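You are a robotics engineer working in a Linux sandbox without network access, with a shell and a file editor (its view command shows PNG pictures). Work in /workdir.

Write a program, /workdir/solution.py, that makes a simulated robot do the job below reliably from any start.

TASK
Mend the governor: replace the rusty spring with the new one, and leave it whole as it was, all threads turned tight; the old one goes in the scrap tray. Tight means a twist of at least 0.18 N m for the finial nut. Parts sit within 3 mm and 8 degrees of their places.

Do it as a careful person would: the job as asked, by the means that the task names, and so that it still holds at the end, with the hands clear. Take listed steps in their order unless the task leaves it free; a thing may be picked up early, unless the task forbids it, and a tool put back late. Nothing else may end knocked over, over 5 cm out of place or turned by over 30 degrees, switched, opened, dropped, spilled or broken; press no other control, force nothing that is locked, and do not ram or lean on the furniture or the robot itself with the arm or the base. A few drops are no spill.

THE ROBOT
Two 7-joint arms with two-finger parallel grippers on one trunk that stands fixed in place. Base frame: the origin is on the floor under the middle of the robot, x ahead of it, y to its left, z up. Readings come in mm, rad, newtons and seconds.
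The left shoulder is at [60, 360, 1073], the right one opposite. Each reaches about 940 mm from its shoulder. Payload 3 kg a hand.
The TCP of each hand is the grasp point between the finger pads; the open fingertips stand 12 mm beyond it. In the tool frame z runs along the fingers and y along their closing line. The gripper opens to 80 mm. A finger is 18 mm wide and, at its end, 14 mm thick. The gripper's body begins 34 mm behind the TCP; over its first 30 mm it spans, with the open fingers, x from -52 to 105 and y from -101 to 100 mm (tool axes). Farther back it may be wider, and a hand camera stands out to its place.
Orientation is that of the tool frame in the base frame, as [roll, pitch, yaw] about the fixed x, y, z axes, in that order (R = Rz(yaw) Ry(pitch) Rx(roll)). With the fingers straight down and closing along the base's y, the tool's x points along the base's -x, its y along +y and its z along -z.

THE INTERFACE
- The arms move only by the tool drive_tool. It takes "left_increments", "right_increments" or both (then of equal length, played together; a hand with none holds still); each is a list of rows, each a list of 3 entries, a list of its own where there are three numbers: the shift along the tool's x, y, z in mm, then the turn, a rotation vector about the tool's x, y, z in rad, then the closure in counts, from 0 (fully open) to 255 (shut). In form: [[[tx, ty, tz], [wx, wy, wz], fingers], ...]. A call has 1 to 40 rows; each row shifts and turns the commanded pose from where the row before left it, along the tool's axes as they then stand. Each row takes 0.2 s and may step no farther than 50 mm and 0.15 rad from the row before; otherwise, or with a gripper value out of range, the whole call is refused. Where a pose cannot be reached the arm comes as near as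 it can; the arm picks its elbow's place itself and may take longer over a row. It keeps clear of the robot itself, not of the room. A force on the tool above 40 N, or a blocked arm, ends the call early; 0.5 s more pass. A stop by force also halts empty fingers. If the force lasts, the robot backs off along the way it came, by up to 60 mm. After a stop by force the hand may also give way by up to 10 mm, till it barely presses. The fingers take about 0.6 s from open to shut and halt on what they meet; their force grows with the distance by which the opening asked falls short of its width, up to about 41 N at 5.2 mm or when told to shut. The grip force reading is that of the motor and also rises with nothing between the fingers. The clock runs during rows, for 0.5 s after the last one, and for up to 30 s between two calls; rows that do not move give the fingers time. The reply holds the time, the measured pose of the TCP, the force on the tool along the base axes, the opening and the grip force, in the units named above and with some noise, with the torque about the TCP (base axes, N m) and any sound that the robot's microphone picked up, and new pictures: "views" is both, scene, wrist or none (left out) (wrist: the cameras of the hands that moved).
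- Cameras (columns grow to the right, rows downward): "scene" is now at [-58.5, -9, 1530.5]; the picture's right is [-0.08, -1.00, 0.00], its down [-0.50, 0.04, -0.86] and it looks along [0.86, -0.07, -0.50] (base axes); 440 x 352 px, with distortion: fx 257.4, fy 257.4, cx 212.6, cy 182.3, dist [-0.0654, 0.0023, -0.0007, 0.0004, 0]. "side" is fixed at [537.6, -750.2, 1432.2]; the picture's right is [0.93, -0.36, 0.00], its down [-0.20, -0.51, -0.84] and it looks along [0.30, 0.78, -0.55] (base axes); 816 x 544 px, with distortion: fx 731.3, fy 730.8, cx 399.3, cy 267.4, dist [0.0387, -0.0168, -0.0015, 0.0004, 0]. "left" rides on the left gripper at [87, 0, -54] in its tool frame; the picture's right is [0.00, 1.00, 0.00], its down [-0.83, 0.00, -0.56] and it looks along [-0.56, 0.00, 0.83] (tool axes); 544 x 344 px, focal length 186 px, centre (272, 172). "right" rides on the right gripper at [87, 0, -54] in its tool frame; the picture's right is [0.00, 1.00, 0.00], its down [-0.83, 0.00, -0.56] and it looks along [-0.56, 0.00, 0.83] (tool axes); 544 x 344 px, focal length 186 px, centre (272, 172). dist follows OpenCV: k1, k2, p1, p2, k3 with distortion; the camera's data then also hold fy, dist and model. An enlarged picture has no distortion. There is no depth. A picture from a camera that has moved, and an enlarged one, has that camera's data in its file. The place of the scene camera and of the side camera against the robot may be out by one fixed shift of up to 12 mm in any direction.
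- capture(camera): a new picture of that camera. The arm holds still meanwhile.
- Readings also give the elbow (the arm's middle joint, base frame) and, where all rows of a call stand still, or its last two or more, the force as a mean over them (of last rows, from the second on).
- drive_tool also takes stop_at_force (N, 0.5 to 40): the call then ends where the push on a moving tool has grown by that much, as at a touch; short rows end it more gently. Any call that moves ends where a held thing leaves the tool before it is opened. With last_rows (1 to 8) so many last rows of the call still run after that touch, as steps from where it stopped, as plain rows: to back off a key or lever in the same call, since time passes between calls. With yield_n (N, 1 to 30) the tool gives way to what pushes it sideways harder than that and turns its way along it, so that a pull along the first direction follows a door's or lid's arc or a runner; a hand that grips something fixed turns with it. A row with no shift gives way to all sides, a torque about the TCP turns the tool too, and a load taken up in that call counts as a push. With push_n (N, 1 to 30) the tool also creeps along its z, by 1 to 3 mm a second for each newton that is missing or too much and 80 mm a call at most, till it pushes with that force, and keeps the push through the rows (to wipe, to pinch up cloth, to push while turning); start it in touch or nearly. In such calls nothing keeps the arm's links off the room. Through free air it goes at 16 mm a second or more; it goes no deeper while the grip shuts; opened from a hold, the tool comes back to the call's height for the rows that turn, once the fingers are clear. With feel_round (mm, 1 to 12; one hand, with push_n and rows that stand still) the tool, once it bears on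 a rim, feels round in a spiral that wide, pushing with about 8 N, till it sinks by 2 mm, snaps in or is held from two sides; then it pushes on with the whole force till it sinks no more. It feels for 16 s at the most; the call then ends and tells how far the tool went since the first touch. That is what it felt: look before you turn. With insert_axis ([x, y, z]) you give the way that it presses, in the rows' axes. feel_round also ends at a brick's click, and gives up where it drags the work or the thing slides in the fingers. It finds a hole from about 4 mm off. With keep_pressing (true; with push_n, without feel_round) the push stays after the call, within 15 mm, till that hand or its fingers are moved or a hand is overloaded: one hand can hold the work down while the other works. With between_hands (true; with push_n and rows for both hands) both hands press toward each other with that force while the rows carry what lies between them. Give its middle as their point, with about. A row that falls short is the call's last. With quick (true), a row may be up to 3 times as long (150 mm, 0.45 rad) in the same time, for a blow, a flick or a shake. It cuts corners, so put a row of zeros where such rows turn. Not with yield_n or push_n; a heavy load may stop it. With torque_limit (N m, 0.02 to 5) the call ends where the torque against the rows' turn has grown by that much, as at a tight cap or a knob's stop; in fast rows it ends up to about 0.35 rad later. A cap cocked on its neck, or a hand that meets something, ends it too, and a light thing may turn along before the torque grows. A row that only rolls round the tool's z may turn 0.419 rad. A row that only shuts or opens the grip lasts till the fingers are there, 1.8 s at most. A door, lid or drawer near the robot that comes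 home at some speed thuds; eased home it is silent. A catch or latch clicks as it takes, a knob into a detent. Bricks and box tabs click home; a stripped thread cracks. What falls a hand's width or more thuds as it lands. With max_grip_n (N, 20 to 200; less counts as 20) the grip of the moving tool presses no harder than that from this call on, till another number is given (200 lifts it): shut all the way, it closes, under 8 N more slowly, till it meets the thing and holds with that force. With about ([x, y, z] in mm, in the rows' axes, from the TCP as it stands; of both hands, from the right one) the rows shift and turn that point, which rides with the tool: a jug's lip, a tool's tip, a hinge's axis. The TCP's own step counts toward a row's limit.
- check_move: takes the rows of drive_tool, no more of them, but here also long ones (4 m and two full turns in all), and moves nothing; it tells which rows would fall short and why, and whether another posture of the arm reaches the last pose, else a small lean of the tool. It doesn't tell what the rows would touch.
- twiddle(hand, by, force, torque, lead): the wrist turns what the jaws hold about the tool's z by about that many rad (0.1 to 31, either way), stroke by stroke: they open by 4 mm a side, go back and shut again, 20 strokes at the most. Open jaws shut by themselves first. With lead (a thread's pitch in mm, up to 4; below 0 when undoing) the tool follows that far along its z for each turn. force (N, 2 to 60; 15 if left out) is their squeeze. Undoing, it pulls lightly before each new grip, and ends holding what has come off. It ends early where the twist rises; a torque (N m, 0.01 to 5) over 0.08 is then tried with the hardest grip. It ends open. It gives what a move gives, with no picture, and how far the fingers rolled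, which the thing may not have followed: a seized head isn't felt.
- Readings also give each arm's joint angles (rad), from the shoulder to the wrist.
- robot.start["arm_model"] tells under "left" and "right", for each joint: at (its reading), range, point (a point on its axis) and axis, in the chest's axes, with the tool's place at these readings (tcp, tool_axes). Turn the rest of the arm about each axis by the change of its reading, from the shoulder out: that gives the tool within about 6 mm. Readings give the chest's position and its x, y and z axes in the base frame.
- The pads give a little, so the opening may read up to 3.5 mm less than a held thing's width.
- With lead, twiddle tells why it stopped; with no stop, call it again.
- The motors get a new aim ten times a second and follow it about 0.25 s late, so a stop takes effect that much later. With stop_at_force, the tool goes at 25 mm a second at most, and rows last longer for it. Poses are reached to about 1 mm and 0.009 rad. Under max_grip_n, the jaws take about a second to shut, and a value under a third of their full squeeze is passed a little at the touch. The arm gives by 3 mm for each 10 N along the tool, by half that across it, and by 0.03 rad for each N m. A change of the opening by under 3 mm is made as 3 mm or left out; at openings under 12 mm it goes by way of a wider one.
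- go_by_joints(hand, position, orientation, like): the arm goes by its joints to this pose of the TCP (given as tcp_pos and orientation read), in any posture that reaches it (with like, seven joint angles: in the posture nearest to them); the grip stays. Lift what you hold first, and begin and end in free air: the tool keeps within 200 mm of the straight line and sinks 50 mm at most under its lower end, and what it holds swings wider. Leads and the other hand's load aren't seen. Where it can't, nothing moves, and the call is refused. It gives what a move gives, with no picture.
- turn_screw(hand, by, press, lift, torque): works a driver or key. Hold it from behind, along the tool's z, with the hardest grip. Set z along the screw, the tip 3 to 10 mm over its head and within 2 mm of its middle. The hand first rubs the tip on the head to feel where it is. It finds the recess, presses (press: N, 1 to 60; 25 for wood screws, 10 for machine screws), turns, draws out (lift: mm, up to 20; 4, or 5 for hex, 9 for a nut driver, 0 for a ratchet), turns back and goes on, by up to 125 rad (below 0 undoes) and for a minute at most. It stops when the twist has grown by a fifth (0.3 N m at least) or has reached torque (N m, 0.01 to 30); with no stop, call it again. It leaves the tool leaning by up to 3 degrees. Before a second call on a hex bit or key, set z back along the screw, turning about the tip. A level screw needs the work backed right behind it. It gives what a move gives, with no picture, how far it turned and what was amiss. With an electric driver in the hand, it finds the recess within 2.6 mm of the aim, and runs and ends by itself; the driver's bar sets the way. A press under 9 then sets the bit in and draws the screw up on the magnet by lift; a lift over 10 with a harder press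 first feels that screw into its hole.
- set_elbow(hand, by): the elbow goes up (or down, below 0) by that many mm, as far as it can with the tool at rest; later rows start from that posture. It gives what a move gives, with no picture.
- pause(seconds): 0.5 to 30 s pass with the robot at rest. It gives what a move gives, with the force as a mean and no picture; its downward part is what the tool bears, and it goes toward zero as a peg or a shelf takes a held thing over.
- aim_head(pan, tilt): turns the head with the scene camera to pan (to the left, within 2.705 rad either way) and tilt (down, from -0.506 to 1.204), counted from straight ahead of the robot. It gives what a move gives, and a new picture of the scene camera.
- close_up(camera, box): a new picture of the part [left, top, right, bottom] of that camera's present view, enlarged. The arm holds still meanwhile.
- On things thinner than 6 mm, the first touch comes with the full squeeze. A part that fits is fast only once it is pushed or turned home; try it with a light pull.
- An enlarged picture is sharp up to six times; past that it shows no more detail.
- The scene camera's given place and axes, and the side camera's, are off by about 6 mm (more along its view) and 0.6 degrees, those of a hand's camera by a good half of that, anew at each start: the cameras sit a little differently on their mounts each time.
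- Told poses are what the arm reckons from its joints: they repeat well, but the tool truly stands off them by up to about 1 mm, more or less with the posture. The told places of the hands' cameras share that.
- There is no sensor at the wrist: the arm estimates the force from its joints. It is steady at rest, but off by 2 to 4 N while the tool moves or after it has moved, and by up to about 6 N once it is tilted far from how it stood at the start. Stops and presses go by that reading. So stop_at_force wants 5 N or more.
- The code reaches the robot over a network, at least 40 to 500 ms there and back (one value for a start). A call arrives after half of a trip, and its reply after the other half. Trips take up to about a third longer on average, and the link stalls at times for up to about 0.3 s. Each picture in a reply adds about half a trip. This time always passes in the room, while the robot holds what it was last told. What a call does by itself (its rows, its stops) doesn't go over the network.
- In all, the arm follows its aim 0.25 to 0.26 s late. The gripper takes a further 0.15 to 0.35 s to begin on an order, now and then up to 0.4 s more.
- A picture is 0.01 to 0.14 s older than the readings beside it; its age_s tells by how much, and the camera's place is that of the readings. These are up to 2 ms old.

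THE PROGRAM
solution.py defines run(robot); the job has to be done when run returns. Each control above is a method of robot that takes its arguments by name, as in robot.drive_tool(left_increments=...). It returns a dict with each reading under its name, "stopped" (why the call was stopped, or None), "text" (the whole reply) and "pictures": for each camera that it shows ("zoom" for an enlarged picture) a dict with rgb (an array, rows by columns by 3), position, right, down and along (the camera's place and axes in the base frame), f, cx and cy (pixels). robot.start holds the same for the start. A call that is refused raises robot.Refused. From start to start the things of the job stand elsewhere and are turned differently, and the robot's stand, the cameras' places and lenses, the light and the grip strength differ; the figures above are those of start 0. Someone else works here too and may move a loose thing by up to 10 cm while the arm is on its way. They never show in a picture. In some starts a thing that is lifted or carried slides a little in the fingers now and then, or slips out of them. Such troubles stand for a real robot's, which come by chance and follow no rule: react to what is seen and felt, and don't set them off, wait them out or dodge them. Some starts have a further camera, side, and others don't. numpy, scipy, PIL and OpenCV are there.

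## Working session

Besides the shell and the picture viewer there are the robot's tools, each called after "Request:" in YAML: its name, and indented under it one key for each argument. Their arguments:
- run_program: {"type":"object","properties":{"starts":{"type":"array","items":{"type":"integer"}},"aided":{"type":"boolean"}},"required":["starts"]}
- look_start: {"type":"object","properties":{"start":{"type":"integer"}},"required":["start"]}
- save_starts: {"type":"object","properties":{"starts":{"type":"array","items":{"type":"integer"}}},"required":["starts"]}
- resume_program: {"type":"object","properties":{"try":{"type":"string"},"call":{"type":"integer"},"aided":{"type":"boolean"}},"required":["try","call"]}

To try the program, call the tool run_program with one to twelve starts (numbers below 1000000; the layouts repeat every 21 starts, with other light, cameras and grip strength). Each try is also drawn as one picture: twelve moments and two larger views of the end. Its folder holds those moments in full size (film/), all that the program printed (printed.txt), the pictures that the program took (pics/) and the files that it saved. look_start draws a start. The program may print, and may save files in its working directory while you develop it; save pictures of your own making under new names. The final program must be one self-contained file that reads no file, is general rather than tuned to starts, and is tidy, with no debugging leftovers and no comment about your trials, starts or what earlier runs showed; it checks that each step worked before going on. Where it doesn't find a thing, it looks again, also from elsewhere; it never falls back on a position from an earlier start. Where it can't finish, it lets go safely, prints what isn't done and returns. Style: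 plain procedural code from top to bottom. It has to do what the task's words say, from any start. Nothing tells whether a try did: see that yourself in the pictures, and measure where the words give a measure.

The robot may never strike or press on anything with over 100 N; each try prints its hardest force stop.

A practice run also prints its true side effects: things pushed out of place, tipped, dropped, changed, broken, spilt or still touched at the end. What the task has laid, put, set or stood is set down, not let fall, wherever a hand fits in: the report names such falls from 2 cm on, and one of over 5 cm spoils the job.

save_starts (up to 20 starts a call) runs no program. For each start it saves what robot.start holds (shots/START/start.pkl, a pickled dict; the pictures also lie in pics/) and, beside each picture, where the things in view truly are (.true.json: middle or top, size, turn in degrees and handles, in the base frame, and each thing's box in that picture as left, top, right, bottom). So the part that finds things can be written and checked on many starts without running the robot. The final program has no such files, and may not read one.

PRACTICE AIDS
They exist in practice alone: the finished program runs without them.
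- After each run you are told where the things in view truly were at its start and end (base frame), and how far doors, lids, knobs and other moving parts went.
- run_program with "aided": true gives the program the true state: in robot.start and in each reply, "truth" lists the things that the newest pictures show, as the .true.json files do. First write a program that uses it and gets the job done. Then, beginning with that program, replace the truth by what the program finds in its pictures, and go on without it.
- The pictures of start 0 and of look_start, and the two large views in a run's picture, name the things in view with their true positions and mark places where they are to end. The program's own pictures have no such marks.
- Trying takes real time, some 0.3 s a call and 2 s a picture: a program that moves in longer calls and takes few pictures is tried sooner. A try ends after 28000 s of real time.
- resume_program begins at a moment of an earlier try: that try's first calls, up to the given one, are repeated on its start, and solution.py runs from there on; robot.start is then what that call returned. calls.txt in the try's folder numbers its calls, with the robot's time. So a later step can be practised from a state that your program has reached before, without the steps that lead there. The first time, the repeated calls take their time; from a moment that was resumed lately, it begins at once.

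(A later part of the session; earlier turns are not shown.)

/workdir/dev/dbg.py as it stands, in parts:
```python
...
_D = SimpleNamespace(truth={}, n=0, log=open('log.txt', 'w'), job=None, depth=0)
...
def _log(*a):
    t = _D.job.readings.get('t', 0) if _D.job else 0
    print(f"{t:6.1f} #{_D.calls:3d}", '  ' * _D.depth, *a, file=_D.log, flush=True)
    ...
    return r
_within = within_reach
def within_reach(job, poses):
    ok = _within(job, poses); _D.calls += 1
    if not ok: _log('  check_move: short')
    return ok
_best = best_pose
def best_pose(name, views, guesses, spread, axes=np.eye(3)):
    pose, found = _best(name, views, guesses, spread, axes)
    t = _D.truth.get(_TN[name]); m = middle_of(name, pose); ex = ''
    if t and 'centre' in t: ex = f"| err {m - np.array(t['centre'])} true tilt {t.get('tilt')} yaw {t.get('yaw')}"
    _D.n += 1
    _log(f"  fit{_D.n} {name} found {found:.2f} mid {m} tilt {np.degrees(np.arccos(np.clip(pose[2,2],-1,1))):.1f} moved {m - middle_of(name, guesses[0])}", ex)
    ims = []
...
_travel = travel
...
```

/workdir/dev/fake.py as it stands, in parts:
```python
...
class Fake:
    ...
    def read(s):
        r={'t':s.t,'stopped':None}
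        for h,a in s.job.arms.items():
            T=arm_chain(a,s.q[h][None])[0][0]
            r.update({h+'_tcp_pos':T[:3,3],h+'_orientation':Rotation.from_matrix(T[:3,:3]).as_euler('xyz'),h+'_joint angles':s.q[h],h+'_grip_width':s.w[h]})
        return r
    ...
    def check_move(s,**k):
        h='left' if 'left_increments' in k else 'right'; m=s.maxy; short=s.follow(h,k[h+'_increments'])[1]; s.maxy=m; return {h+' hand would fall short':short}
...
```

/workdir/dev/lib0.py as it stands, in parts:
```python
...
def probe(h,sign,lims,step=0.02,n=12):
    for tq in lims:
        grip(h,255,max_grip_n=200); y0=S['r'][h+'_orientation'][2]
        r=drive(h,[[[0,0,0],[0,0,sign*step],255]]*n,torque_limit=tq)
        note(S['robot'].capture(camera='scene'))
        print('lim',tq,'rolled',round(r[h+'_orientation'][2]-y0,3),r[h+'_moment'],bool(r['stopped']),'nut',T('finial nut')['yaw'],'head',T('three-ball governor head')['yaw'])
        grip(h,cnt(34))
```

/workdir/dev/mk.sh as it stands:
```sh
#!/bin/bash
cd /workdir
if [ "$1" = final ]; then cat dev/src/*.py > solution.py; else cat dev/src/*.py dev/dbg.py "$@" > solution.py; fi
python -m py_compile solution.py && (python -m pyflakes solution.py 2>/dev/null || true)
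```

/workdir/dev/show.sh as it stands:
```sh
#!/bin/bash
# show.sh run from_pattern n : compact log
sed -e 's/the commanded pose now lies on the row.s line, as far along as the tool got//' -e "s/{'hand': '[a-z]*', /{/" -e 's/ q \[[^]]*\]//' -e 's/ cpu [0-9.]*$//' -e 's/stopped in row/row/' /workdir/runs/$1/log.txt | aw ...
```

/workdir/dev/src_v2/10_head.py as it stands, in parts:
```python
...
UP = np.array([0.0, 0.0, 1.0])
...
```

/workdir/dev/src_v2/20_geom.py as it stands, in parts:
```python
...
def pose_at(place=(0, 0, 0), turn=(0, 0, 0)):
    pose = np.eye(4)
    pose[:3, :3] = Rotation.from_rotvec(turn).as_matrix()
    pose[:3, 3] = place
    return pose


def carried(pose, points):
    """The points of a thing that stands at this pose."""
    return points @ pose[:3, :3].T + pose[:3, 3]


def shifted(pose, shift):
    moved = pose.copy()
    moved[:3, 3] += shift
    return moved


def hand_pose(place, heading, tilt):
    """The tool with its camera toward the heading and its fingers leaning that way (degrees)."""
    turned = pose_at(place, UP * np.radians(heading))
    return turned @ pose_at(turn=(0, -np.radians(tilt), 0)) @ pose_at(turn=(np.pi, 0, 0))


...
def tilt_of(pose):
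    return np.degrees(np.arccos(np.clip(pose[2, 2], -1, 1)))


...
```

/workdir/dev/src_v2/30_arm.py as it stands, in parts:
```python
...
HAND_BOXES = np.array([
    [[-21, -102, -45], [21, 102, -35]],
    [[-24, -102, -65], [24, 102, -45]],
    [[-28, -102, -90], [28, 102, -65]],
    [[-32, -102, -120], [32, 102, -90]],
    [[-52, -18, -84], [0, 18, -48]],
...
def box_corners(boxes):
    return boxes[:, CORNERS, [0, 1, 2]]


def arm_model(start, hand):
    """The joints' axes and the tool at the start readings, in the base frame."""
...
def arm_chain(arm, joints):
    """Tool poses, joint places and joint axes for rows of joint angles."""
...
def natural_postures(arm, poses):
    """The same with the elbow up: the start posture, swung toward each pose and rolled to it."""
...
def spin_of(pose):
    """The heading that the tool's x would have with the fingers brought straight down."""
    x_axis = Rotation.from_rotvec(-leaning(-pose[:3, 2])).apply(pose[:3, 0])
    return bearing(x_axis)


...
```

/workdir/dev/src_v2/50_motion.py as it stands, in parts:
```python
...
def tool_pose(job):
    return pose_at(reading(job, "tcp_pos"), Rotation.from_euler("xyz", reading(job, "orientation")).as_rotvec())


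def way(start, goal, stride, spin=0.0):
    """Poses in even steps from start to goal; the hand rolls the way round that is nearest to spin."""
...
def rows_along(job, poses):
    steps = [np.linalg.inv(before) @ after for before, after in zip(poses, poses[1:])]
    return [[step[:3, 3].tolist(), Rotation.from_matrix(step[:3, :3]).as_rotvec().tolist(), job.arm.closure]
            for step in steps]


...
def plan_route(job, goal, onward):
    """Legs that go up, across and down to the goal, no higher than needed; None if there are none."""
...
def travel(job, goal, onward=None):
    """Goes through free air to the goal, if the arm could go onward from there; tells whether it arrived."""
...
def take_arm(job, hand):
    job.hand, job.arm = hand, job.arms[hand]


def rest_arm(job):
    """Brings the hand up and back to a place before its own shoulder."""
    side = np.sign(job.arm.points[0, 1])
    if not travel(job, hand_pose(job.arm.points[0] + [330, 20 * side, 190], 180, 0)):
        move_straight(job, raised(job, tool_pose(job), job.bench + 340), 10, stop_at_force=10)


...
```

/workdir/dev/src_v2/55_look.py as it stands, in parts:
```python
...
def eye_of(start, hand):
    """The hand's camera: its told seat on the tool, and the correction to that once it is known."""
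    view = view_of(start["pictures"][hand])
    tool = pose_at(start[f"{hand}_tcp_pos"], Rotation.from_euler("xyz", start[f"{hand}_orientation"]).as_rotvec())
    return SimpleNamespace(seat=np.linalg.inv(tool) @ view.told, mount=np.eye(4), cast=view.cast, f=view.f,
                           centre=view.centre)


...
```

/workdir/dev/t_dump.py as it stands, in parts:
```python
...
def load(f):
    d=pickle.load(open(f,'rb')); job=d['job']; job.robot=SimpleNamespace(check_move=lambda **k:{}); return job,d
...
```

Request:
run_program:
  starts: [11,13,14,15,16,21]
  aided: true

```text
start 11: the program ran to its end; ended at 813 s after 725 calls; force stops 0; side effects: none; picture: runs/042_start11/film.png
truly, at the start (base frame, mm): spring middle [245.0, -103.0, 754.0], turned 144.0 degrees; governor sleeve middle [445.0, -200.0, 850.0], turned -180.0 degrees; three-ball governor head middle [445.0, -205.0, 886.0], turned -180.0 degrees; finial nut middle [445.0, -200.0, 925.0], turned -180.0 degrees; rusty spring middle [445.0, -200.0, 826.0], turned -180.0 degrees; scrap tray top [402.0, -85.0, 744.0], turned 6.0 degrees; leaflet middle [446.0, -492.0, 873.0], turned -178.0 degrees; scrap tray middle [402.0, -85.0, 752.0], turned 6.0 degrees
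truly, at the end (base frame, mm): spring middle [283.0, -314.0, 754.0], turned 126.0 degrees; governor sleeve middle [356.0, -278.0, 750.0], turned -50.0 degrees; three-ball governor head middle [561.0, -115.0, 766.0], turned -161.0 degrees; finial nut middle [511.0, -27.0, 753.0], turned -53.0 degrees; rusty spring middle [406.0, -83.0, 758.0], turned 1.0 degrees; scrap tray top [402.0, -85.0, 744.0], turned 6.0 degrees
truly, parts that move: brown card box right side turns from 90 (shut) to 0 (open) degrees: 0 at the start, 0 to 0 on the way, 0 at the end; brown card box right back ear turns from 90 (shut) to 0 (open) degrees: 0 at the start, 0 to 0 on the way, 0 at the end; brown card box right front ear turns from 90 (shut) to 0 (open) degrees: -0 at the start, -0 to -0 on the way, -0 at the end; brown card box inner wall turns from 90 (shut) to 0 (open) degrees: 0 at the start, 0 to 0 on the way, 0 at the end; brown card box right lid wing turns from 90 (shut) to 0 (open) degrees: 0 at the start, 0 to 0 on the way, 0 at the end
Stopped: the new spring doesn't get to the spindle. Not done: new spring to the spindle, sleeve to the spindle, head to the spindle, nut to the spindle

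start 13: the program ran to its end; ended at 863 s after 260 calls; force stops 0; side effects: none; picture: runs/042_start13/film.png
truly, at the start (base frame, mm): spring middle [383.0, -11.0, 754.0], turned -165.0 degrees; governor sleeve middle [445.0, -100.0, 850.0], turned -180.0 degrees; three-ball governor head middle [445.0, -105.0, 886.0], turned -180.0 degrees; finial nut middle [445.0, -100.0, 925.0], turned -180.0 degrees; rusty spring middle [445.0, -100.0, 826.0], turned -180.0 degrees; scrap tray top [595.0, -35.0, 744.0], turned -180.0 degrees; leaflet middle [445.0, -393.0, 873.0], turned -174.0 degrees; pressure gauge middle [714.0, 50.0, 749.0], turned -172.0 degrees; scrap tray middle [595.0, -35.0, 752.0], turned -180.0 degrees
truly, at the end (base frame, mm): spring middle [445.0, -100.0, 826.0], turned -153.0 degrees; governor sleeve middle [445.0, -100.0, 850.0], turned -180.0 degrees; three-ball governor head middle [445.0, -105.0, 886.0], turned -180.0 degrees; finial nut middle [445.0, -100.0, 925.0], turned 100.0 degrees; rusty spring middle [585.0, -38.0, 758.0], turned -55.0 degrees; scrap tray top [595.0, -35.0, 744.0], turned 180.0 degrees; leaflet middle [445.0, -393.0, 873.0], turned -174.0 degrees
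truly, parts that move: brown card box right side turns from 90 (shut) to 0 (open) degrees: 0 at the start, 0 to 0 on the way, 0 at the end; brown card box right back ear turns from 90 (shut) to 0 (open) degrees: 0 at the start, 0 to 0 on the way, 0 at the end; brown card box right front ear turns from 90 (shut) to 0 (open) degrees: -0 at the start, -0 to -0 on the way, -0 at the end; brown card box right lid wing turns from 90 (shut) to 0 (open) degrees: 0 at the start, 0 to 0 on the way, 0 at the end; brown card box wall top turns from 90 (shut) to 0 (open) degrees: -0 at the start, -0 to -0 on the way, -0 at the end
The governor is mended.

start 14: the program ran to its end; ended at 760 s after 240 calls; force stops 0; side effects: none; picture: runs/042_start14/film.png
truly, at the start (base frame, mm): spring middle [679.0, -54.0, 751.0], turned 86.0 degrees; governor sleeve middle [750.0, -105.0, 850.0], turned -90.0 degrees; three-ball governor head middle [755.0, -105.0, 886.0], turned -90.0 degrees; finial nut middle [750.0, -105.0, 925.0], turned -90.0 degrees; rusty spring middle [750.0, -105.0, 826.0], turned -90.0 degrees; scrap tray top [685.0, 45.0, 744.0], turned -90.0 degrees; pressure gauge middle [600.0, 164.0, 749.0], turned -82.0 degrees
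truly, at the end (base frame, mm): spring middle [750.0, -106.0, 826.0], turned 121.0 degrees; governor sleeve middle [750.0, -105.0, 850.0], turned -159.0 degrees; three-ball governor head middle [756.0, -105.0, 886.0], turned -91.0 degrees; finial nut middle [750.0, -105.0, 925.0], turned -34.0 degrees; rusty spring middle [684.0, 39.0, 758.0], turned 0.0 degrees; scrap tray top [685.0, 45.0, 744.0], turned -90.0 degrees
truly, parts that move: brown card box right side turns from 90 (shut) to 0 (open) degrees: 0 at the start, 0 to 0 on the way, 0 at the end; brown card box right back ear turns from 90 (shut) to 0 (open) degrees: 0 at the start, 0 to 0 on the way, 0 at the end; brown card box right front ear turns from 90 (shut) to 0 (open) degrees: -0 at the start, -0 to -0 on the way, -0 at the end; brown card box right lid wing turns from 90 (shut) to 0 (open) degrees: 0 at the start, 0 to 0 on the way, 0 at the end; brown card box inner wall turns from 90 (shut) to 0 (open) degrees: 0 at the start, 0 to 0 on the way, 0 at the end; brown card box front wall turns from 90 (shut) to 0 (open) degrees: -0 at the start, -0 to -0 on the way, -0 at the end
The governor is mended.

start 15: the program ran to its end; ended at 882 s after 296 calls; force stops 0; side effects: none; picture: runs/042_start15/film.png
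truly, at the start (base frame, mm): spring middle [420.0, -35.0, 762.0], turned 45.0 degrees; governor sleeve middle [545.0, -100.0, 850.0], turned -180.0 degrees; three-ball governor head middle [545.0, -105.0, 886.0], turned -180.0 degrees; finial nut middle [545.0, -100.0, 925.0], turned -180.0 degrees; rusty spring middle [545.0, -100.0, 826.0], turned -180.0 degrees; scrap tray top [695.0, -35.0, 744.0], turned -180.0 degrees; leaflet middle [548.0, -386.0, 873.0], turned -178.0 degrees
truly, at the end (base frame, mm): spring middle [545.0, -100.0, 826.0], turned 0.0 degrees; governor sleeve middle [545.0, -100.0, 850.0], turned -9.0 degrees; three-ball governor head middle [545.0, -105.0, 886.0], turned 178.0 degrees; finial nut middle [545.0, -100.0, 925.0], turned -29.0 degrees; rusty spring middle [686.0, -32.0, 758.0], turned 147.0 degrees; scrap tray top [695.0, -35.0, 744.0], turned 180.0 degrees
truly, parts that move: brown card box right side turns from 90 (shut) to 0 (open) degrees: 0 at the start, 0 to 0 on the way, 0 at the end; brown card box right back ear turns from 90 (shut) to 0 (open) degrees: 0 at the start, 0 to 0 on the way, 0 at the end; brown card box right front ear turns from 90 (shut) to 0 (open) degrees: -0 at the start, -0 to -0 on the way, -0 at the end; brown card box right lid wing turns from 90 (shut) to 0 (open) degrees: 0 at the start, 0 to 0 on the way, 0 at the end; brown card box inner wall turns from 90 (shut) to 0 (open) degrees: 0 at the start, 0 to 0 on the way, 0 at the end
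The nut is not in the fingers.
The governor is mended.

start 16: the program ran to its end; ended at 995 s after 396 calls; force stops 0; side effects: none; picture: runs/042_start16/film.png
truly, at the start (base frame, mm): spring middle [638.0, -60.0, 751.0], turned -48.0 degrees; governor sleeve middle [750.0, 95.0, 850.0], turned -90.0 degrees; three-ball governor head middle [755.0, 95.0, 886.0], turned -90.0 degrees; finial nut middle [750.0, 95.0, 925.0], turned -90.0 degrees; rusty spring middle [750.0, 95.0, 826.0], turned -90.0 degrees; scrap tray top [620.0, 95.0, 744.0], turned -7.0 degrees; pressure gauge middle [600.0, 364.0, 749.0], turned -82.0 degrees
truly, at the end (base frame, mm): spring middle [750.0, 95.0, 826.0], turned -162.0 degrees; governor sleeve middle [750.0, 95.0, 850.0], turned -143.0 degrees; three-ball governor head middle [755.0, 95.0, 886.0], turned -88.0 degrees; finial nut middle [750.0, 95.0, 925.0], turned -114.0 degrees; rusty spring middle [615.0, 95.0, 758.0], turned -101.0 degrees; scrap tray top [620.0, 95.0, 744.0], turned -7.0 degrees
truly, parts that move: brown card box right side turns from 90 (shut) to 0 (open) degrees: 0 at the start, 0 to 0 on the way, 0 at the end; brown card box right front ear turns from 90 (shut) to 0 (open) degrees: -0 at the start, -0 to -0 on the way, -0 at the end; brown card box right back ear turns from 90 (shut) to 0 (open) degrees: 0 at the start, 0 to 0 on the way, 0 at the end; brown card box front wall turns from 90 (shut) to 0 (open) degrees: -0 at the start, -0 to -0 on the way, -0 at the end; brown card box right lid wing turns from 90 (shut) to 0 (open) degrees: 0 at the start, 0 to 0 on the way, 0 at the end; brown card box wall top turns from 90 (shut) to 0 (open) degrees: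 -0 at the start, -0 to -0 on the way, -0 at the end
The nut is not in the fingers.
The sleeve is not in the fingers.
The head is not in the fingers.
The governor is mended.

start 21: the program ran to its end; ended at 888 s after 316 calls; force stops 0; side effects: none; picture: runs/042_start21/film.png
truly, at the start (base frame, mm): spring middle [866.0, -129.0, 751.0], turned -88.0 degrees; governor sleeve middle [800.0, -155.0, 850.0], turned -90.0 degrees; three-ball governor head middle [805.0, -155.0, 886.0], turned -90.0 degrees; finial nut middle [800.0, -155.0, 925.0], turned -90.0 degrees; rusty spring middle [800.0, -155.0, 826.0], turned -90.0 degrees; scrap tray top [735.0, -5.0, 744.0], turned -90.0 degrees
truly, at the end (base frame, mm): spring middle [800.0, -155.0, 826.0], turned -41.0 degrees; governor sleeve middle [800.0, -155.0, 850.0], turned -91.0 degrees; three-ball governor head middle [798.0, -160.0, 886.0], turned 149.0 degrees; finial nut middle [800.0, -155.0, 925.0], turned 115.0 degrees; rusty spring middle [733.0, -17.0, 758.0], turned 2.0 degrees; scrap tray top [735.0, -5.0, 744.0], turned -90.0 degrees
truly, parts that move: brown card box right side turns from 90 (shut) to 0 (open) degrees: 0 at the start, 0 to 0 on the way, 0 at the end; brown card box right back ear turns from 90 (shut) to 0 (open) degrees: 0 at the start, 0 to 0 on the way, 0 at the end; brown card box right front ear turns from 90 (shut) to 0 (open) degrees: -0 at the start, -0 to -0 on the way, -0 at the end; brown card box right lid wing turns from 90 (shut) to 0 (open) degrees: 0 at the start, 0 to 0 on the way, 0 at the end; brown card box front wall turns from 90 (shut) to 0 (open) degrees: -0 at the start, -0 to -0 on the way, -0 at the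 end; brown card box inner wall turns from 90 (shut) to 0 (open) degrees: 0 at the start, 0 to 0 on the way, 0 at the end
The head is not in the fingers.
The governor is mended.
```

```bash
cd /workdir; grep -n "bring" runs/042_start11/log.txt; dev/show.sh 042_start11 140 290 200 | head -120
```

```text
11:  46.3 # 44  bring nut bench
26: 286.2 # 69  bring head bench
37: 312.2 # 86  bring sleeve bench
48: 345.9 #104  bring rusty spring tray
64: 402.0 #145  bring new spring spindle
 402.0 #145        fit15 rusty spring found 1.00 mid [405.9 -83.5 758.2] tilt 0.0 moved [-0.2  0.2  2.3] | err [-0.1 -0.5  0.2] true tilt 0 yaw 1.0
 402.0 #145        fit16 rusty spring found 0.55 mid [405.5 -83.3 754. ] tilt 0.0 moved [-0.4  0.2  0. ] | err [-0.5 -0.3 -4. ] true tilt 0 yaw 1.0
 402.0 #145        fit17 rusty spring found 0.93 mid [405.8 -83.4 758.3] tilt 1.5 moved [-0.   0.1  0. ] | err [-0.2 -0.4  0.3] true tilt 0 yaw 1.0
 402.0 #145  bring new spring spindle
 402.0 #145    pick new spring
 403.6 #147        check_move: short
 403.6 #148        check_move: short
 403.6 #149        check_move: short
 403.6 #150        check_move: short
 403.6 #151        check_move: short
 403.6 #152        check_move: short
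 403.6 #153        check_move: short
 403.6 #154        check_move: short
 403.6 #155        check_move: short
 403.6 #156        check_move: short
 403.6 #157        check_move: short
 403.6 #158        check_move: short
 403.6 #159        check_move: short
 403.6 #160        check_move: short
 403.6 #161        check_move: short
 403.6 #162        check_move: short
 403.6 #163        check_move: short
 403.6 #164        check_move: short
 403.6 #164        travel failed to [ 239.3 -137.5  794.4] dump 2 tcp [405.8 -84.4 844.8] tilt 0 head 89 w 37.2
 403.6 #165        check_move: short
 403.6 #166        check_move: short
 403.6 #167        check_move: short
 403.6 #168        check_move: short
 403.6 #169        check_move: short
 403.6 #170        check_move: short
 403.6 #171        check_move: short
 403.6 #172        check_move: short
 403.6 #173        check_move: short
 403.6 #174        check_move: short
 403.6 #175        check_move: short
 403.6 #176        check_move: short
 403.6 #177        check_move: short
 403.6 #178        check_move: short
 403.6 #179        check_move: short
 403.6 #180        check_move: short
 403.6 #181        check_move: short
 403.6 #182        check_move: short
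 403.6 #182        travel failed to [ 238.7 -140.7  790. ] dump 3 tcp [405.8 -84.4 844.8] tilt 0 head 89 w 37.2
 403.6 #183        check_move: short
 403.6 #184        check_move: short
 403.6 #185        check_move: short
 403.6 #186        check_move: short
 403.6 #187        check_move: short
 403.6 #188        check_move: short
 403.6 #189        check_move: short
 403.6 #190        check_move: short
 403.6 #191        check_move: short
 403.6 #192        check_move: short
 403.6 #193        check_move: short
 403.6 #194        check_move: short
 403.6 #195        check_move: short
 403.6 #196        check_move: short
 403.6 #197        check_move: short
 403.6 #198        check_move: short
 403.6 #199        check_move: short
 403.6 #200        check_move: short
 403.6 #200        travel failed to [ 238.4 -142.8  792.9] dump 4 tcp [405.8 -84.4 844.8] tilt 0 head 89 w 37.2
 423.7 #204        fit18 new spring found 1.00 mid [ 245.3 -102.9  754. ] tilt 0.0 moved [0.  0.7 0. ] | err [ 0.3  0.1 -0. ] true tilt 0 yaw 144.0
 430.1 #208      = pick held new spring tcp [ 245.3 -102.6  794.5] tilt 0 head 71 w 20.9
 430.1 #208    set_down
 430.1 #208      carry
 440.4 #213          fit19 new spring found 1.00 mid [ 283.2 -314.7  785. ] tilt 0.2 moved [ 0.1  0.3 -0. ] | err [ 0.2 -0.7  1. ] true tilt 0 yaw 143.0
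 441.4 #214        = carry goal [ 283.1 -314.7  740.5] tcp [ 283.  -315.2  794.4] tilt 0 head 70 w 20.9
 441.4 #214      lower
 444.6 #215          > drive_tool {'stop_at_force': 6} tcp [ 282.8 -316.   765.1] w 20.9 F [-1.   0.8  0.8] | row 12 (left hand): touch;  
 444.6 #215        = lower -0.0
 447.2 #218        fit20 new spring found 0.99 mid [ 282.8 -315.3  754. ] tilt 0.1 moved [-0.2  0.2  0. ] | err [-0.2 -1.3 -0. ] true tilt 0 yaw 143.0
 447.2 #218    pick new spring
 448.4 #220        check_move: short
 448.4 #221        check_move: short
 448.4 #222        check_move: short
 448.4 #223        check_move: short
 448.4 #224        check_move: short
 448.4 #225        check_move: short
 448.4 #226        check_move: short
 448.4 #227        check_move: short
 448.4 #228        check_move: short
 448.4 #229        check_move: short
 448.4 #230        check_move: short
 448.4 #231        check_move: short
 448.4 #232        check_move: short
 448.4 #233        check_move: short
 448.4 #234        check_move: short
 448.4 #235        check_move: short
 448.4 #236        check_move: short
 448.4 #237        check_move: short
 448.4 #237        travel failed to [ 256.  -293.6  794.3] dump 5 tcp [ 282.9 -315.1  810.2] tilt 0 head 70 w 37.0
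 448.4 #238        check_move: short
 448.4 #239        check_move: short
 448.4 #240        check_move: short
 448.4 #241        check_move: short
 448.4 #242        check_move: short
 448.4 #243        check_move: short
 448.4 #244        check_move: short
 448.4 #245        check_move: short
 448.4 #246        check_move: short
 448.4 #247        check_move: short
 448.4 #248        check_move: short
 448.4 #249        check_move: short
 448.4 #250        check_move: short
 448.4 #251        check_move: short
 448.4 #252        check_move: short
 448.4 #253        check_move: short
 448.4 #254        check_move: short
 448.4 #254        travel failed to [ 256.6 -285.2  792.8] dump 6 tcp [ 282.9 -315.1  810.2] tilt 0 head 70 w 37.0
 465.3 #259        fit21 new spring found 0.99 mid [ 282.9 -314.9  754. ] tilt 0.1 moved [0.1 0.4 0. ] | err [-0.1 -0.9  0. ] true tilt 0 yaw 143.0
 471.6 #263      = pick held new spring tcp [ 282.6 -315.4  795.7] tilt 0 head 72 w 20.9
 471.6 #263    set_down
 471.6 #263      carry
 479.4 #268          fit22 new spring found 0.99 mid [ 283.3 -314.6  784.2] tilt 0.3 moved [0.  0.1 0.5] | err [ 0.3 -0.6  0.2] true tilt 0 yaw 141.0
 480.4 #269        = carry goal [ 283.1 -314.7  740.5] tcp [ 282.9 -315.4  795.9] tilt 0 head 70 w 20.9
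 480.4 #269      lower
 483.5 #270          > drive_tool {'stop_at_force': 6} tcp [ 283.  -315.3  765.9] w 20.9 F [-0.6 -0.1  1.5] | row 12 (left hand): touch;  
 483.5 #270        = lower 0.3
 486.5 #273        fit23 new spring found 1.00 mid [ 283.1 -314.6  754.3] tilt 0.4 moved [-0.1 -0.2  0. ] | err [ 0.1 -0.6  0.3] true tilt 0 yaw 141.0
```

View /workdir/runs/042_start11/film.png

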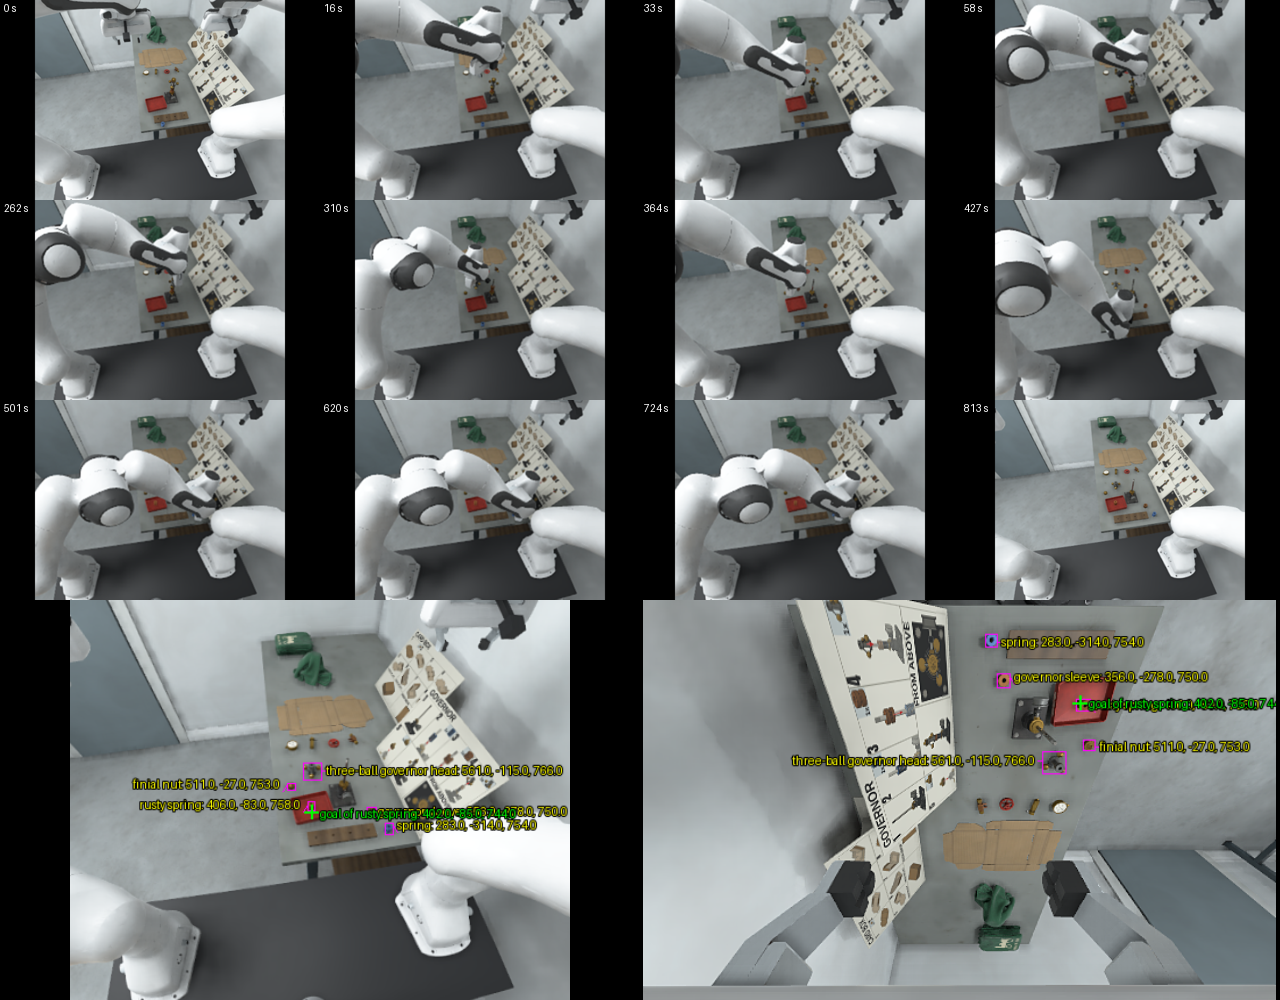

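```bash
cd /workdir; cat dev/t_dump.py | head -30; cat > dev/t_self.py <<'E'
exec(open('dev/t_dump.py').read().split("if __name__")[0])
import glob
for f in sorted(glob.glob('runs/042_start11/dump*travel.pkl')):
    job,d=load(f); goal=d['goal']
    j,room=natural_postures(job.arm,goal[None]); _,(p,),(a,)=arm_chain(job.arm,j)
    other=job.arms[job.helper].points[0]
    fl=carried(goal,np.array([[0,0,-130.],[0,0,-240.]]))
    print(f[-18:],'tilt',round(180-tilt_of(goal)),'room',room.round(2),'elbow',p[3],'wrist',p[5],'p6',p[6],'flange',fl[0],'d',[round(np.linalg.norm((x-other)[:2])) for x in (p[5],p[6],fl[0])], j.round(2))
print(job.arms[job.helper].points, job.readings['right_tcp_pos'], job.readings['right_elbow'])
E
python dev/t_self.py; grep -c "check_move: short" runs/0{3,4}*/log.txt | grep -v ":0"
```

```text
exec(open('dev/off.py').read())
NAMES=['fingers','fing/bench','hand','hand/clutter','hand/bench','arm','arm/bench']
def load(f):
    d=pickle.load(open(f,'rb')); job=d['job']; job.robot=SimpleNamespace(check_move=lambda **k:{}); return job,d
def why(job,goal):
    global way_is_free
    def wf(job,legs,things):
        joints,opening,room=reading(job,"joint angles")[None],float(reading(job,"grip_width")),[1.0]
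        at_start=clearances(job,legs[0][0],joints[0],opening,things)
        for k,(leg,needed) in enumerate(zip(legs,(np.minimum(at_start,0)-1,6,6,6,-1))):
            for j,pose in enumerate(leg[1:]):
                joints,room=postures(job.arm,pose[None],joints,6,0.0 if room[0]>0.15 else 0.7); c=clearances(job,pose,joints[0],opening,things)
                if room[0]<-0.3 or (c<needed).any():
                    print(f'level {legs[1][0][2,3]:.0f} leg {k} {j+1}/{len(leg)-1} room {room[0]:.2f} q {joints[0]}',[(NAMES[i],round(c[i],1)) for i in np.flatnonzero(c<needed)]); return False
        return True
    old=way_is_free; way_is_free=wf; r=plan_route(job,goal,goal); way_is_free=old; return r
if __name__=='__main__':
    job,d=load(sys.argv[1]); print(tool_pose(job)[:3,3],d['goal'][:3,3],reading(job,'joint angles')); print(natural_postures(job.arm,d['goal'][None])); why(job,d['goal'])
/dump02_travel.pkl tilt 50 room [0.88] elbow [ 134.32   77.7  1219.64] wrist [ 200.29 -235.99  992.89] p6 [ 226.03 -213.02  858.61] flange [ 222.02 -235.59  877.95] d [187, 222, 204] [[ 1.3   0.85  0.06  1.55 -0.34  1.58 -0.24]]
/dump03_travel.pkl tilt 57 room [0.77] elbow [ 131.4    62.04 1186.26] wrist [ 195.   -262.25  974.21] p6 [ 224.2  -223.38  844.37] flange [ 219.81 -248.11  860.78] d [167, 214, 195] [[ 1.32  0.96  0.05  1.39 -0.36  1.75 -0.25]]
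/dump04_travel.pkl tilt 50 room [0.86] elbow [ 133.53   74.96 1214.65] wrist [ 199.21 -241.27  991.36] p6 [ 225.1  -218.3   857.11] flange [ 221.08 -240.87  876.45] d [183, 218, 201] [[ 1.3   0.87  0.05  1.52 -0.34  1.59 -0.25]]
/dump05_travel.pkl tilt 50 room [0.77] elbow [ 103.25   89.05 1250.37] wrist [ 201.35 -177.23  979.  ] p6 [ 196.15 -245.43  858.4 ] flange [ 178.29 -230.99  877.7 ] d [231, 178, 175] [[ 1.47  0.75 -0.18  1.82 -1.87  0.42 -0.69]]
/dump06_travel.pkl tilt 50 room [0.14] elbow [ -57.12   64.28 1147.87] wrist [ 212.87 -102.52  916.68] p6 [ 206.04 -227.41  856.87] flange [ 190.94 -210.09  876.17] d [300, 197, 199] [[ 2.17  1.19 -0.99  2.03 -0.36 -0.43 -1.7 ]]
/dump07_travel.pkl tilt 50 room [0.77] elbow [ 103.29   89.41 1250.9 ] wrist [ 204.48 -176.56  980.35] p6 [ 197.88 -243.97  859.39] flange [ 180.3  -229.37  878.82] d [234, 180, 178] [[ 1.47  0.74 -0.19  1.82 -1.89  0.4  -0.68]]
/dump08_travel.pkl tilt 50 room [0.14] elbow [ -48.39   63.48 1157.24] wrist [209.62 -97.07 908.59] p6 [ 207.92 -226.06  857.78] flange [ 193.14 -208.6   877.19] d [303, 200, 202] [[ 2.13  1.15 -0.93  2.05 -0.27 -0.44 -1.84]]
/dump09_travel.pkl tilt 50 room [0.78] elbow [ 102.74   88.63 1249.85] wrist [ 204.08 -177.77  979.78] p6 [ 197.18 -245.61  859.07] flange [ 179.62 -231.05  878.56] d [232, 179, 176] [[ 1.47  0.75 -0.19  1.81 -1.88  0.4  -0.7 ]]
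/dump10_travel.pkl tilt 50 room [0.15] elbow [ -47.86   63.32 1157.38] wrist [209.58 -99.14 909.39] p6 [ 207.26 -227.71  857.56] flange [ 192.51 -210.3   877.05] d [301, 198, 200] [[ 2.13  1.15 -0.93  2.04 -0.28 -0.43 -1.83]]
/dump11_travel.pkl tilt 50 room [0.77] elbow [ 103.49   89.15 1250.46] wrist [ 202.59 -176.89  979.21] p6 [ 197.13 -244.76  858.44] flange [ 179.33 -230.27  877.76] d [232, 179, 176] [[ 1.46  0.74 -0.18  1.82 -1.88  0.41 -0.69]]
[[  59.8 -360.  1073.2]
 [  59.8 -360.  1073.2]
 [ -59.  -345.1 1365.6]
 [  16.7 -354.7 1396.9]
 [ 404.1 -403.5 1354.5]
 [ 404.1 -403.5 1354.5]
 [ 491.3 -414.5 1247.4]] [389.3, -380.2, 1263.4] [-76.9, -344.0, 1369.0]
runs/042_start11/log.txt:377
runs/042_start13/log.txt:2
```

```bash
cd /workdir; cat > /tmp/x.py <<'E'


def run(robot):
    hands = ("left", "right")
    job = SimpleNamespace(robot=robot, readings=robot.start,
                          arms={hand: arm_model(robot.start, hand) for hand in hands},
                          eyes={hand: eye_of(robot.start, hand) for hand in hands},
                          stand=pose_at((445, -200, 740)), bench=740., tall=np.zeros((0, 4)), clutter=np.zeros((0, 4)), places={},
                          held=None, rough=False, tight=False, lost_over_spindle=False)
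    take_arm(job, 'right'); rest_arm(job); take_arm(job, 'left')
    travel(job, hand_pose((420, -60, 980), 90, 0))
    out = []
    for x, y, heading, tilt in product((200, 250, 300, 350), (-320, -220, -120, 0, 150), (-45, 0, 45, 90), (50,)):
        goal = hand_pose((x, y, 790), heading, tilt)
        j, room = natural_postures(job.arm, goal[None])
        if room[0] < 0.1: continue
        mid = shifted(goal, (max(0, 420 - x), 0, 100))
        poses = way(tool_pose(job), mid, 40) + way(mid, goal, 15)[1:]
        keep = np.unique(np.linspace(0, len(poses) - 1, 40).round().astype(int))
        r = robot.check_move(left_increments=rows_along(job, [poses[i] for i in keep]))
        out.append((goal, j, [poses[i] for i in keep], {k: v for k, v in r.items() if k != 'pictures'}))
    _pickle.dump((job.arm, out), open('probe.pkl', 'wb'))
    print([o[3]['text'] for o in out if o[3].get('left hand would fall short')][0])
E
dev/mk.sh /tmp/x.py
```

```text
(no output)
```

Request:
run_program:
  starts: [11]
  aided: true

```text
start 11: the program ran to its end; ended at 11 s after 52 calls; force stops 0; side effects: none; picture: runs/043_start11/film.png
truly, at the start (base frame, mm): spring middle [245.0, -103.0, 754.0], turned 144.0 degrees; governor sleeve middle [445.0, -200.0, 850.0], turned -180.0 degrees; three-ball governor head middle [445.0, -205.0, 886.0], turned -180.0 degrees; finial nut middle [445.0, -200.0, 925.0], turned -180.0 degrees; rusty spring middle [445.0, -200.0, 826.0], turned -180.0 degrees; scrap tray top [402.0, -85.0, 744.0], turned 6.0 degrees; leaflet middle [446.0, -492.0, 873.0], turned -178.0 degrees; scrap tray middle [402.0, -85.0, 752.0], turned 6.0 degrees
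truly, at the end (base frame, mm): spring middle [245.0, -103.0, 754.0], turned 144.0 degrees; governor sleeve middle [445.0, -200.0, 850.0], turned -180.0 degrees; three-ball governor head middle [445.0, -205.0, 886.0], turned -180.0 degrees; finial nut middle [445.0, -200.0, 925.0], turned -180.0 degrees; rusty spring middle [445.0, -200.0, 826.0], turned -180.0 degrees; scrap tray top [402.0, -85.0, 744.0], turned 6.0 degrees; scrap tray middle [402.0, -85.0, 752.0], turned 6.0 degrees; peg board middle [290.0, -165.0, 750.0], turned -180.0 degrees; pressure gauge middle [714.0, -50.0, 749.0], turned -172.0 degrees; steam whistle middle [714.0, -141.0, 749.0], turned 170.0 degrees; red handwheel middle [710.0, -225.0, 749.0], turned -180.0 degrees; bronze injector middle [714.0, -304.0, 749.0], turned -168.0 degrees
left hand would fall short: row 34, 35, 36, 37, 38, 39 (row 34: the arm would meet the robot's body; short by 4.0 mm and 0.0 rad; no clear posture reaches the last pose from here)
```

```bash
cd /workdir; cat > dev/t_self2.py <<'E'
exec(open('dev/t_dump.py').read().split("if __name__")[0])
import re
arm,out=pickle.load(open('runs/043_start11/probe.pkl','rb'))
for goal,j,poses,r in out:
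    s=r.get('left hand would fall short')
    pose=goal; tag='ok'
    if s:
        m=re.search(r'row (\d+): ([^;]*);',r['text']); pose=poses[int(m.group(1))]; tag=m.group(1)+' '+m.group(2)[-22:]
    j,room=natural_postures(arm,pose[None]); _,(p,),(a,)=arm_chain(arm,j)
    fl=carried(pose,np.array([[0,0,-130.],[0,0,-240.]]))
    hb=carried(pose,box_corners(HAND_BOXES).reshape(-1,3)); k=hb[:,0].argmin()
    o=np.array([60,-360])
    I=lambda v:' '.join(f'{x:5.0f}' for x in v)
    print(I(goal[:2,3]),f'{np.degrees(spin_of(goal)):4.0f}','| wr',I(p[5]),'| fl',I(fl[1]),'| hand',I(hb[k]),'| d',I([np.linalg.norm(p[5][:2]-o),np.linalg.norm(fl[1][:2]-o),np.linalg.norm(hb[:,:2]-o,axis=1).min()]),tag)
E
python dev/t_self2.py
```

```text
  200  -320  -45 | wr   224  -196  1002 | fl   135  -190   974 | hand   113  -313   872 | d   232   186    71 34  meet the robot's body
  200  -320   -0 | wr   200  -245  1017 | fl   146  -320  1003 | hand   217  -422   901 | d   181    94   169 26 uld meet the other arm
  200  -220  -45 | wr   152  -115   983 | fl    70   -90   944 | hand    48  -213   843 | d   262   270    97 39  meet the robot's body
  200  -220   -0 | wr   111  -164   987 | fl    42  -220   956 | hand   113  -322   854 | d   202   141    66 34  meet the robot's body
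  200  -220   45 | wr   173  -263  1018 | fl   161  -350   985 | hand   139  -227   884 | d   149   101   154 23 uld meet the other arm
  200  -220   90 | wr   352  -297  1079 | fl   420  -404  1044 | hand   318  -307   926 | d   298   363   259 7 the arm is stretched
  200  -120  -45 | wr   147   -24   986 | fl    70    10   944 | hand    48  -113   843 | d   347   370   187 ok
  200  -120   -0 | wr    92   -80   983 | fl    16  -120   944 | hand    88  -222   843 | d   282   244   141 ok
  200  -120   45 | wr   100  -171   985 | fl    70  -250   944 | hand    48  -127   843 | d   193   110   159 ok
  200  -120   90 | wr   190  -222   990 | fl   200  -304   944 | hand    98  -207   826 | d   189   151   133 ok
  200     0   45 | wr   110   -57   988 | fl    70  -130   944 | hand    48    -7   843 | d   307   230   247 ok
  200     0   90 | wr   191  -102   990 | fl   200  -184   944 | hand    98   -87   826 | d   289   225   250 ok
  250  -320  -45 | wr   220  -201   983 | fl   132  -190   951 | hand   110  -313   850 | d   225   185    69 38  meet the robot's body
  250  -320   -0 | wr   184  -247   996 | fl   127  -320   980 | hand   198  -422   878 | d   168    78   151 28 uld meet the other arm
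  250  -220  -45 | wr   201  -117   984 | fl   120   -90   944 | hand    98  -213   843 | d   281   277   131 ok
  250  -220   -0 | wr   135  -164   975 | fl    66  -220   944 | hand   138  -322   843 | d   209   140    86 33  meet the robot's body
  250  -220   45 | wr   170  -263   999 | fl   156  -350   966 | hand   135  -227   864 | d   147    97   152 24 uld meet the other arm
  250  -220   90 | wr   352  -297  1079 | fl   420  -404  1044 | hand   318  -307   926 | d   298   363   259 7 the arm is stretched
  250  -120  -45 | wr   197   -24   986 | fl   120    10   944 | hand    98  -113   843 | d   363   375   208 ok
  250  -120   -0 | wr   141   -78   982 | fl    66  -120   944 | hand   138   -18   843 | d   293   240   158 ok
  250  -120   45 | wr   147  -169   984 | fl   120  -250   944 | hand    98  -127   843 | d   210   125   203 ok
  250  -120   90 | wr   235  -223   990 | fl   250  -304   944 | hand   148  -207   826 | d   223   198   155 ok
  250     0   45 | wr   157   -55   987 | fl   120  -130   944 | hand    98    -7   843 | d   320   238   277 ok
  250     0   90 | wr   237  -103   990 | fl   250  -184   944 | hand   148   -87   826 | d   313   259   263 ok
  300  -320  -45 | wr   255  -152   933 | fl   170  -190   944 | hand   148  -313   843 | d   285   202   100 ok
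  300  -320   -0 | wr   195  -247   979 | fl   138  -320   962 | hand   209  -422   861 | d   176    88   162 28 uld meet the other arm
  300  -220  -45 | wr   251  -116   984 | fl   170   -90   944 | hand   148  -213   843 | d   310   292   167 ok
  300  -220   -0 | wr   184  -162   974 | fl   116  -220   944 | hand   188  -118   843 | d   233   151   133 ok
  300  -220   45 | wr   184  -263   978 | fl   170  -350   944 | hand   148  -227   843 | d   157   110   159 ok
  300  -120  -45 | wr   247   -24   986 | fl   170    10   944 | hand   148  -113   843 | d   385   386   238 ok
  300  -120   -0 | wr   190   -76   981 | fl   116  -120   944 | hand   188   -18   843 | d   313   246   188 ok
  300  -120   45 | wr   194  -168   983 | fl   170  -250   944 | hand   148  -127   843 | d   234   156   242 ok
  300  -120   90 | wr   280  -223   989 | fl   300  -304   944 | hand   198  -207   826 | d   259   246   188 ok
  300     0   45 | wr   204   -53   986 | fl   170  -130   944 | hand   148    -7   843 | d   339   255   312 ok
  300     0   90 | wr   283  -103   989 | fl   300  -184   944 | hand   198   -87   826 | d   340   298   283 ok
  300   150   90 | wr   287    47   990 | fl   300   -34   944 | hand   198    63   826 | d   466   405   421 ok
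  350  -320  -45 | wr   290  -138   909 | fl   220  -190   944 | hand   198  -313   843 | d   319   233   146 ok
  350  -320   -0 | wr   223  -247   960 | fl   166  -320   944 | hand   238  -218   843 | d   198   113   188 ok
  350  -220   -0 | wr   232  -160   972 | fl   166  -220   944 | hand   238  -118   843 | d   264   176   182 ok
  350  -220   45 | wr   229  -262   975 | fl   220  -350   944 | hand   198  -227   843 | d   196   160   192 ok
  350  -120  -45 | wr   299   -21   985 | fl   220    10   944 | hand   198  -113   843 | d   415   403   273 ok
  350  -120   -0 | wr   239   -73   980 | fl   166  -120   944 | hand   238   -18   843 | d   338   262   225 ok
  350  -120   45 | wr   240  -166   981 | fl   220  -250   944 | hand   198  -127   843 | d   265   194   271 ok
  350  -120   90 | wr   325  -224   988 | fl   350  -304   944 | hand   248  -207   826 | d   298   295   227 ok
  350     0   -0 | wr   244    31   986 | fl   166     0   944 | hand   238   102   843 | d   432   375   313 ok
  350     0   45 | wr   250   -51   985 | fl   220  -130   944 | hand   198    -7   843 | d   363   280   351 ok
  350     0   90 | wr   329  -104   988 | fl   350  -184   944 | hand   248   -87   826 | d   371   339   311 ok
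  350   150   90 | wr   332    47   989 | fl   350   -34   944 | hand   248    63   826 | d   489   436   440 ok
```

```bash
cd /workdir; python - <<'E'
s=open('dev/dbg.py').read()
old=s[s.index('_within = within_reach'):s.index('_best = best_pose')]
new='''_within = within_reach
def within_reach(job, poses):
    real = job.robot; got = {}
    def cm(**k):
        got.update(real.check_move(**k)); return got
    job.robot = SimpleNamespace(check_move=cm)
    try: ok = _within(job, poses)
    finally: job.robot = real
    _D.calls += 1
    if not ok: _log('  check_move: short', poses[-1][:3, 3], len(poses), 'top', round(max(p[2, 3] for p in poses)), got.get('text', '').split('(', 1)[-1][:110])
    return ok
'''
open('dev/dbg.py','w').write(s.replace(old,new))
E
cat > /tmp/x.py <<'E'


def run(robot):
    for n in ('05', '06'):
        d = _pickle.load(open(f'/workdir/runs/042_start11/dump{n}_travel.pkl', 'rb')); job = d['job']
        job.robot, job.readings = robot, robot.start; _D.job = job
        print(plan_route(job, d['goal'], d['goal'] @ pose_at(45 * UP)) is not None)
E
dev/mk.sh /tmp/x.py; sed -n 216,222p runs/042_start11/calls.txt | cut -c1-150
```

```text
216 445.7 s drive_tool
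217 447.2 s drive_tool
218 447.3 s close_up
219 448.4 s drive_tool
220 448.9 s check_move
221 449.1 s check_move
222 449.3 s check_move
```

Request:
resume_program:
  try: "042_start11"
  call: 219
  aided: true

```text
start 11: the program ran to its end; ended at 456 s after 35 calls; force stops 0; side effects: none; picture: runs/044_start11/film.png
truly, at the start (base frame, mm): spring middle [245.0, -103.0, 754.0], turned 144.0 degrees; governor sleeve middle [445.0, -200.0, 850.0], turned -180.0 degrees; three-ball governor head middle [445.0, -205.0, 886.0], turned -180.0 degrees; finial nut middle [445.0, -200.0, 925.0], turned -180.0 degrees; rusty spring middle [445.0, -200.0, 826.0], turned -180.0 degrees; scrap tray top [402.0, -85.0, 744.0], turned 6.0 degrees; leaflet middle [446.0, -492.0, 873.0], turned -178.0 degrees; scrap tray middle [402.0, -85.0, 752.0], turned 6.0 degrees
truly, at the end (base frame, mm): spring middle [283.0, -314.0, 754.0], turned 143.0 degrees; governor sleeve middle [356.0, -278.0, 750.0], turned -50.0 degrees; three-ball governor head middle [561.0, -115.0, 766.0], turned -161.0 degrees; finial nut middle [511.0, -27.0, 753.0], turned -53.0 degrees; rusty spring middle [406.0, -83.0, 758.0], turned 1.0 degrees; scrap tray top [402.0, -85.0, 744.0], turned 6.0 degrees; peg board middle [290.0, -165.0, 750.0], turned -180.0 degrees; leaflet middle [446.0, -492.0, 873.0], turned -178.0 degrees; scrap tray middle [402.0, -85.0, 752.0], turned 6.0 degrees; bronze injector middle [714.0, -304.0, 749.0], turned -168.0 degrees; red handwheel middle [710.0, -225.0, 749.0], turned -180.0 degrees
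truly, parts that move: brown card box right side turns from 90 (shut) to 0 (open) degrees: 0 at the start, 0 to 0 on the way, 0 at the end; brown card box right back ear turns from 90 (shut) to 0 (open) degrees: 0 at the start, 0 to 0 on the way, 0 at the end; brown card box right front ear turns from 90 (shut) to 0 (open) degrees: -0 at the start, -0 to -0 on the way, -0 at the end; brown card box inner wall turns from 90 (shut) to 0 (open) degrees: 0 at the start, 0 to 0 on the way, 0 at the end; brown card box right lid wing turns from 90 (shut) to 0 (open) degrees: 0 at the start, 0 to 0 on the way, 0 at the end
False
False
```

```bash
cd /workdir; cut -c1-200 runs/044*/log.txt | sed -n '1,4p;10,12p;19,23p;28,30p'
```

```text
 448.4 #  1    check_move: short [ 282.8 -315.3  765.5] 33 top 840 row 27: the arm would meet the robot's body; short by 5.0 mm and 0.0 rad; no clear posture reaches the last po
 448.4 #  2    check_move: short [ 282.8 -315.3  765.5] 36 top 870 row 31: the arm would meet the robot's body; short by 17.0 mm and 0.0 rad; no clear posture reaches the last p
 448.4 #  3    check_move: short [ 282.8 -315.3  765.5] 39 top 900 row 24: the arm would meet the other arm; short by 2.0 mm and 0.087 rad; no clear posture reaches the last pos
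 448.4 #  4    check_move: short [ 282.8 -315.3  765.5] 42 top 930 row 26: the arm would meet the other arm; short by 1.0 mm and 0.07 rad; no clear posture reaches the last pose
 448.4 # 10    check_move: short [ 282.8 -315.3  765.5] 43 top 840 row 34: the arm would meet the robot's body; short by 6.0 mm and 0.0 rad; no clear posture reaches the last po
 448.4 # 11    check_move: short [ 282.8 -315.3  765.5] 46 top 870 row 36: the arm would meet the robot's body; short by 37.0 mm and 0.0 rad; no clear posture reaches the last p
 448.4 # 12    check_move: short [ 282.8 -315.3  765.5] 49 top 900 row 36: the arm would meet the robot's body; short by 19.0 mm and 0.0 rad; no clear posture reaches the last p
 448.4 # 19    check_move: short [ 279.3 -311.2  764. ] 34 top 840 row 29: the arm would meet the robot's body; short by 8.0 mm and 0.0 rad; another posture of the arm reaches t
 448.4 # 20    check_move: short [ 279.3 -311.2  764. ] 40 top 900 row 35: the arm would meet the robot's body; short by 7.0 mm and 0.0 rad; another posture of the arm reaches t
 448.4 # 21    check_move: short [ 279.3 -311.2  764. ] 43 top 930 row 35: the arm would meet the robot's body; short by 5.0 mm and 0.0 rad; another posture of the arm reaches t
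 448.4 # 22    check_move: short [ 279.3 -311.2  764. ] 46 top 960 row 36: the arm would meet the robot's body; short by 25.0 mm and 0.0 rad; another posture of the arm reaches 
 448.4 # 23    check_move: short [ 279.3 -311.2  764. ] 49 top 990 row 26: the arm would meet the other arm; short by 1.0 mm and 0.052 rad; another posture of the arm reaches th
 448.4 # 28    check_move: short [ 279.3 -311.2  764. ] 46 top 870 row 36: the arm would meet the robot's body; short by 24.0 mm and 0.0 rad; another posture of the arm reaches 
 448.4 # 29    check_move: short [ 279.3 -311.2  764. ] 49 top 900 row 36: the arm would meet the robot's body; short by 6.0 mm and 0.0 rad; another posture of the arm reaches t
 448.4 # 30    check_move: short [ 279.3 -311.2  764. ] 52 top 930 row 36: the arm would meet the robot's body; short by 5.0 mm and 0.0 rad; another posture of the arm reaches t
```

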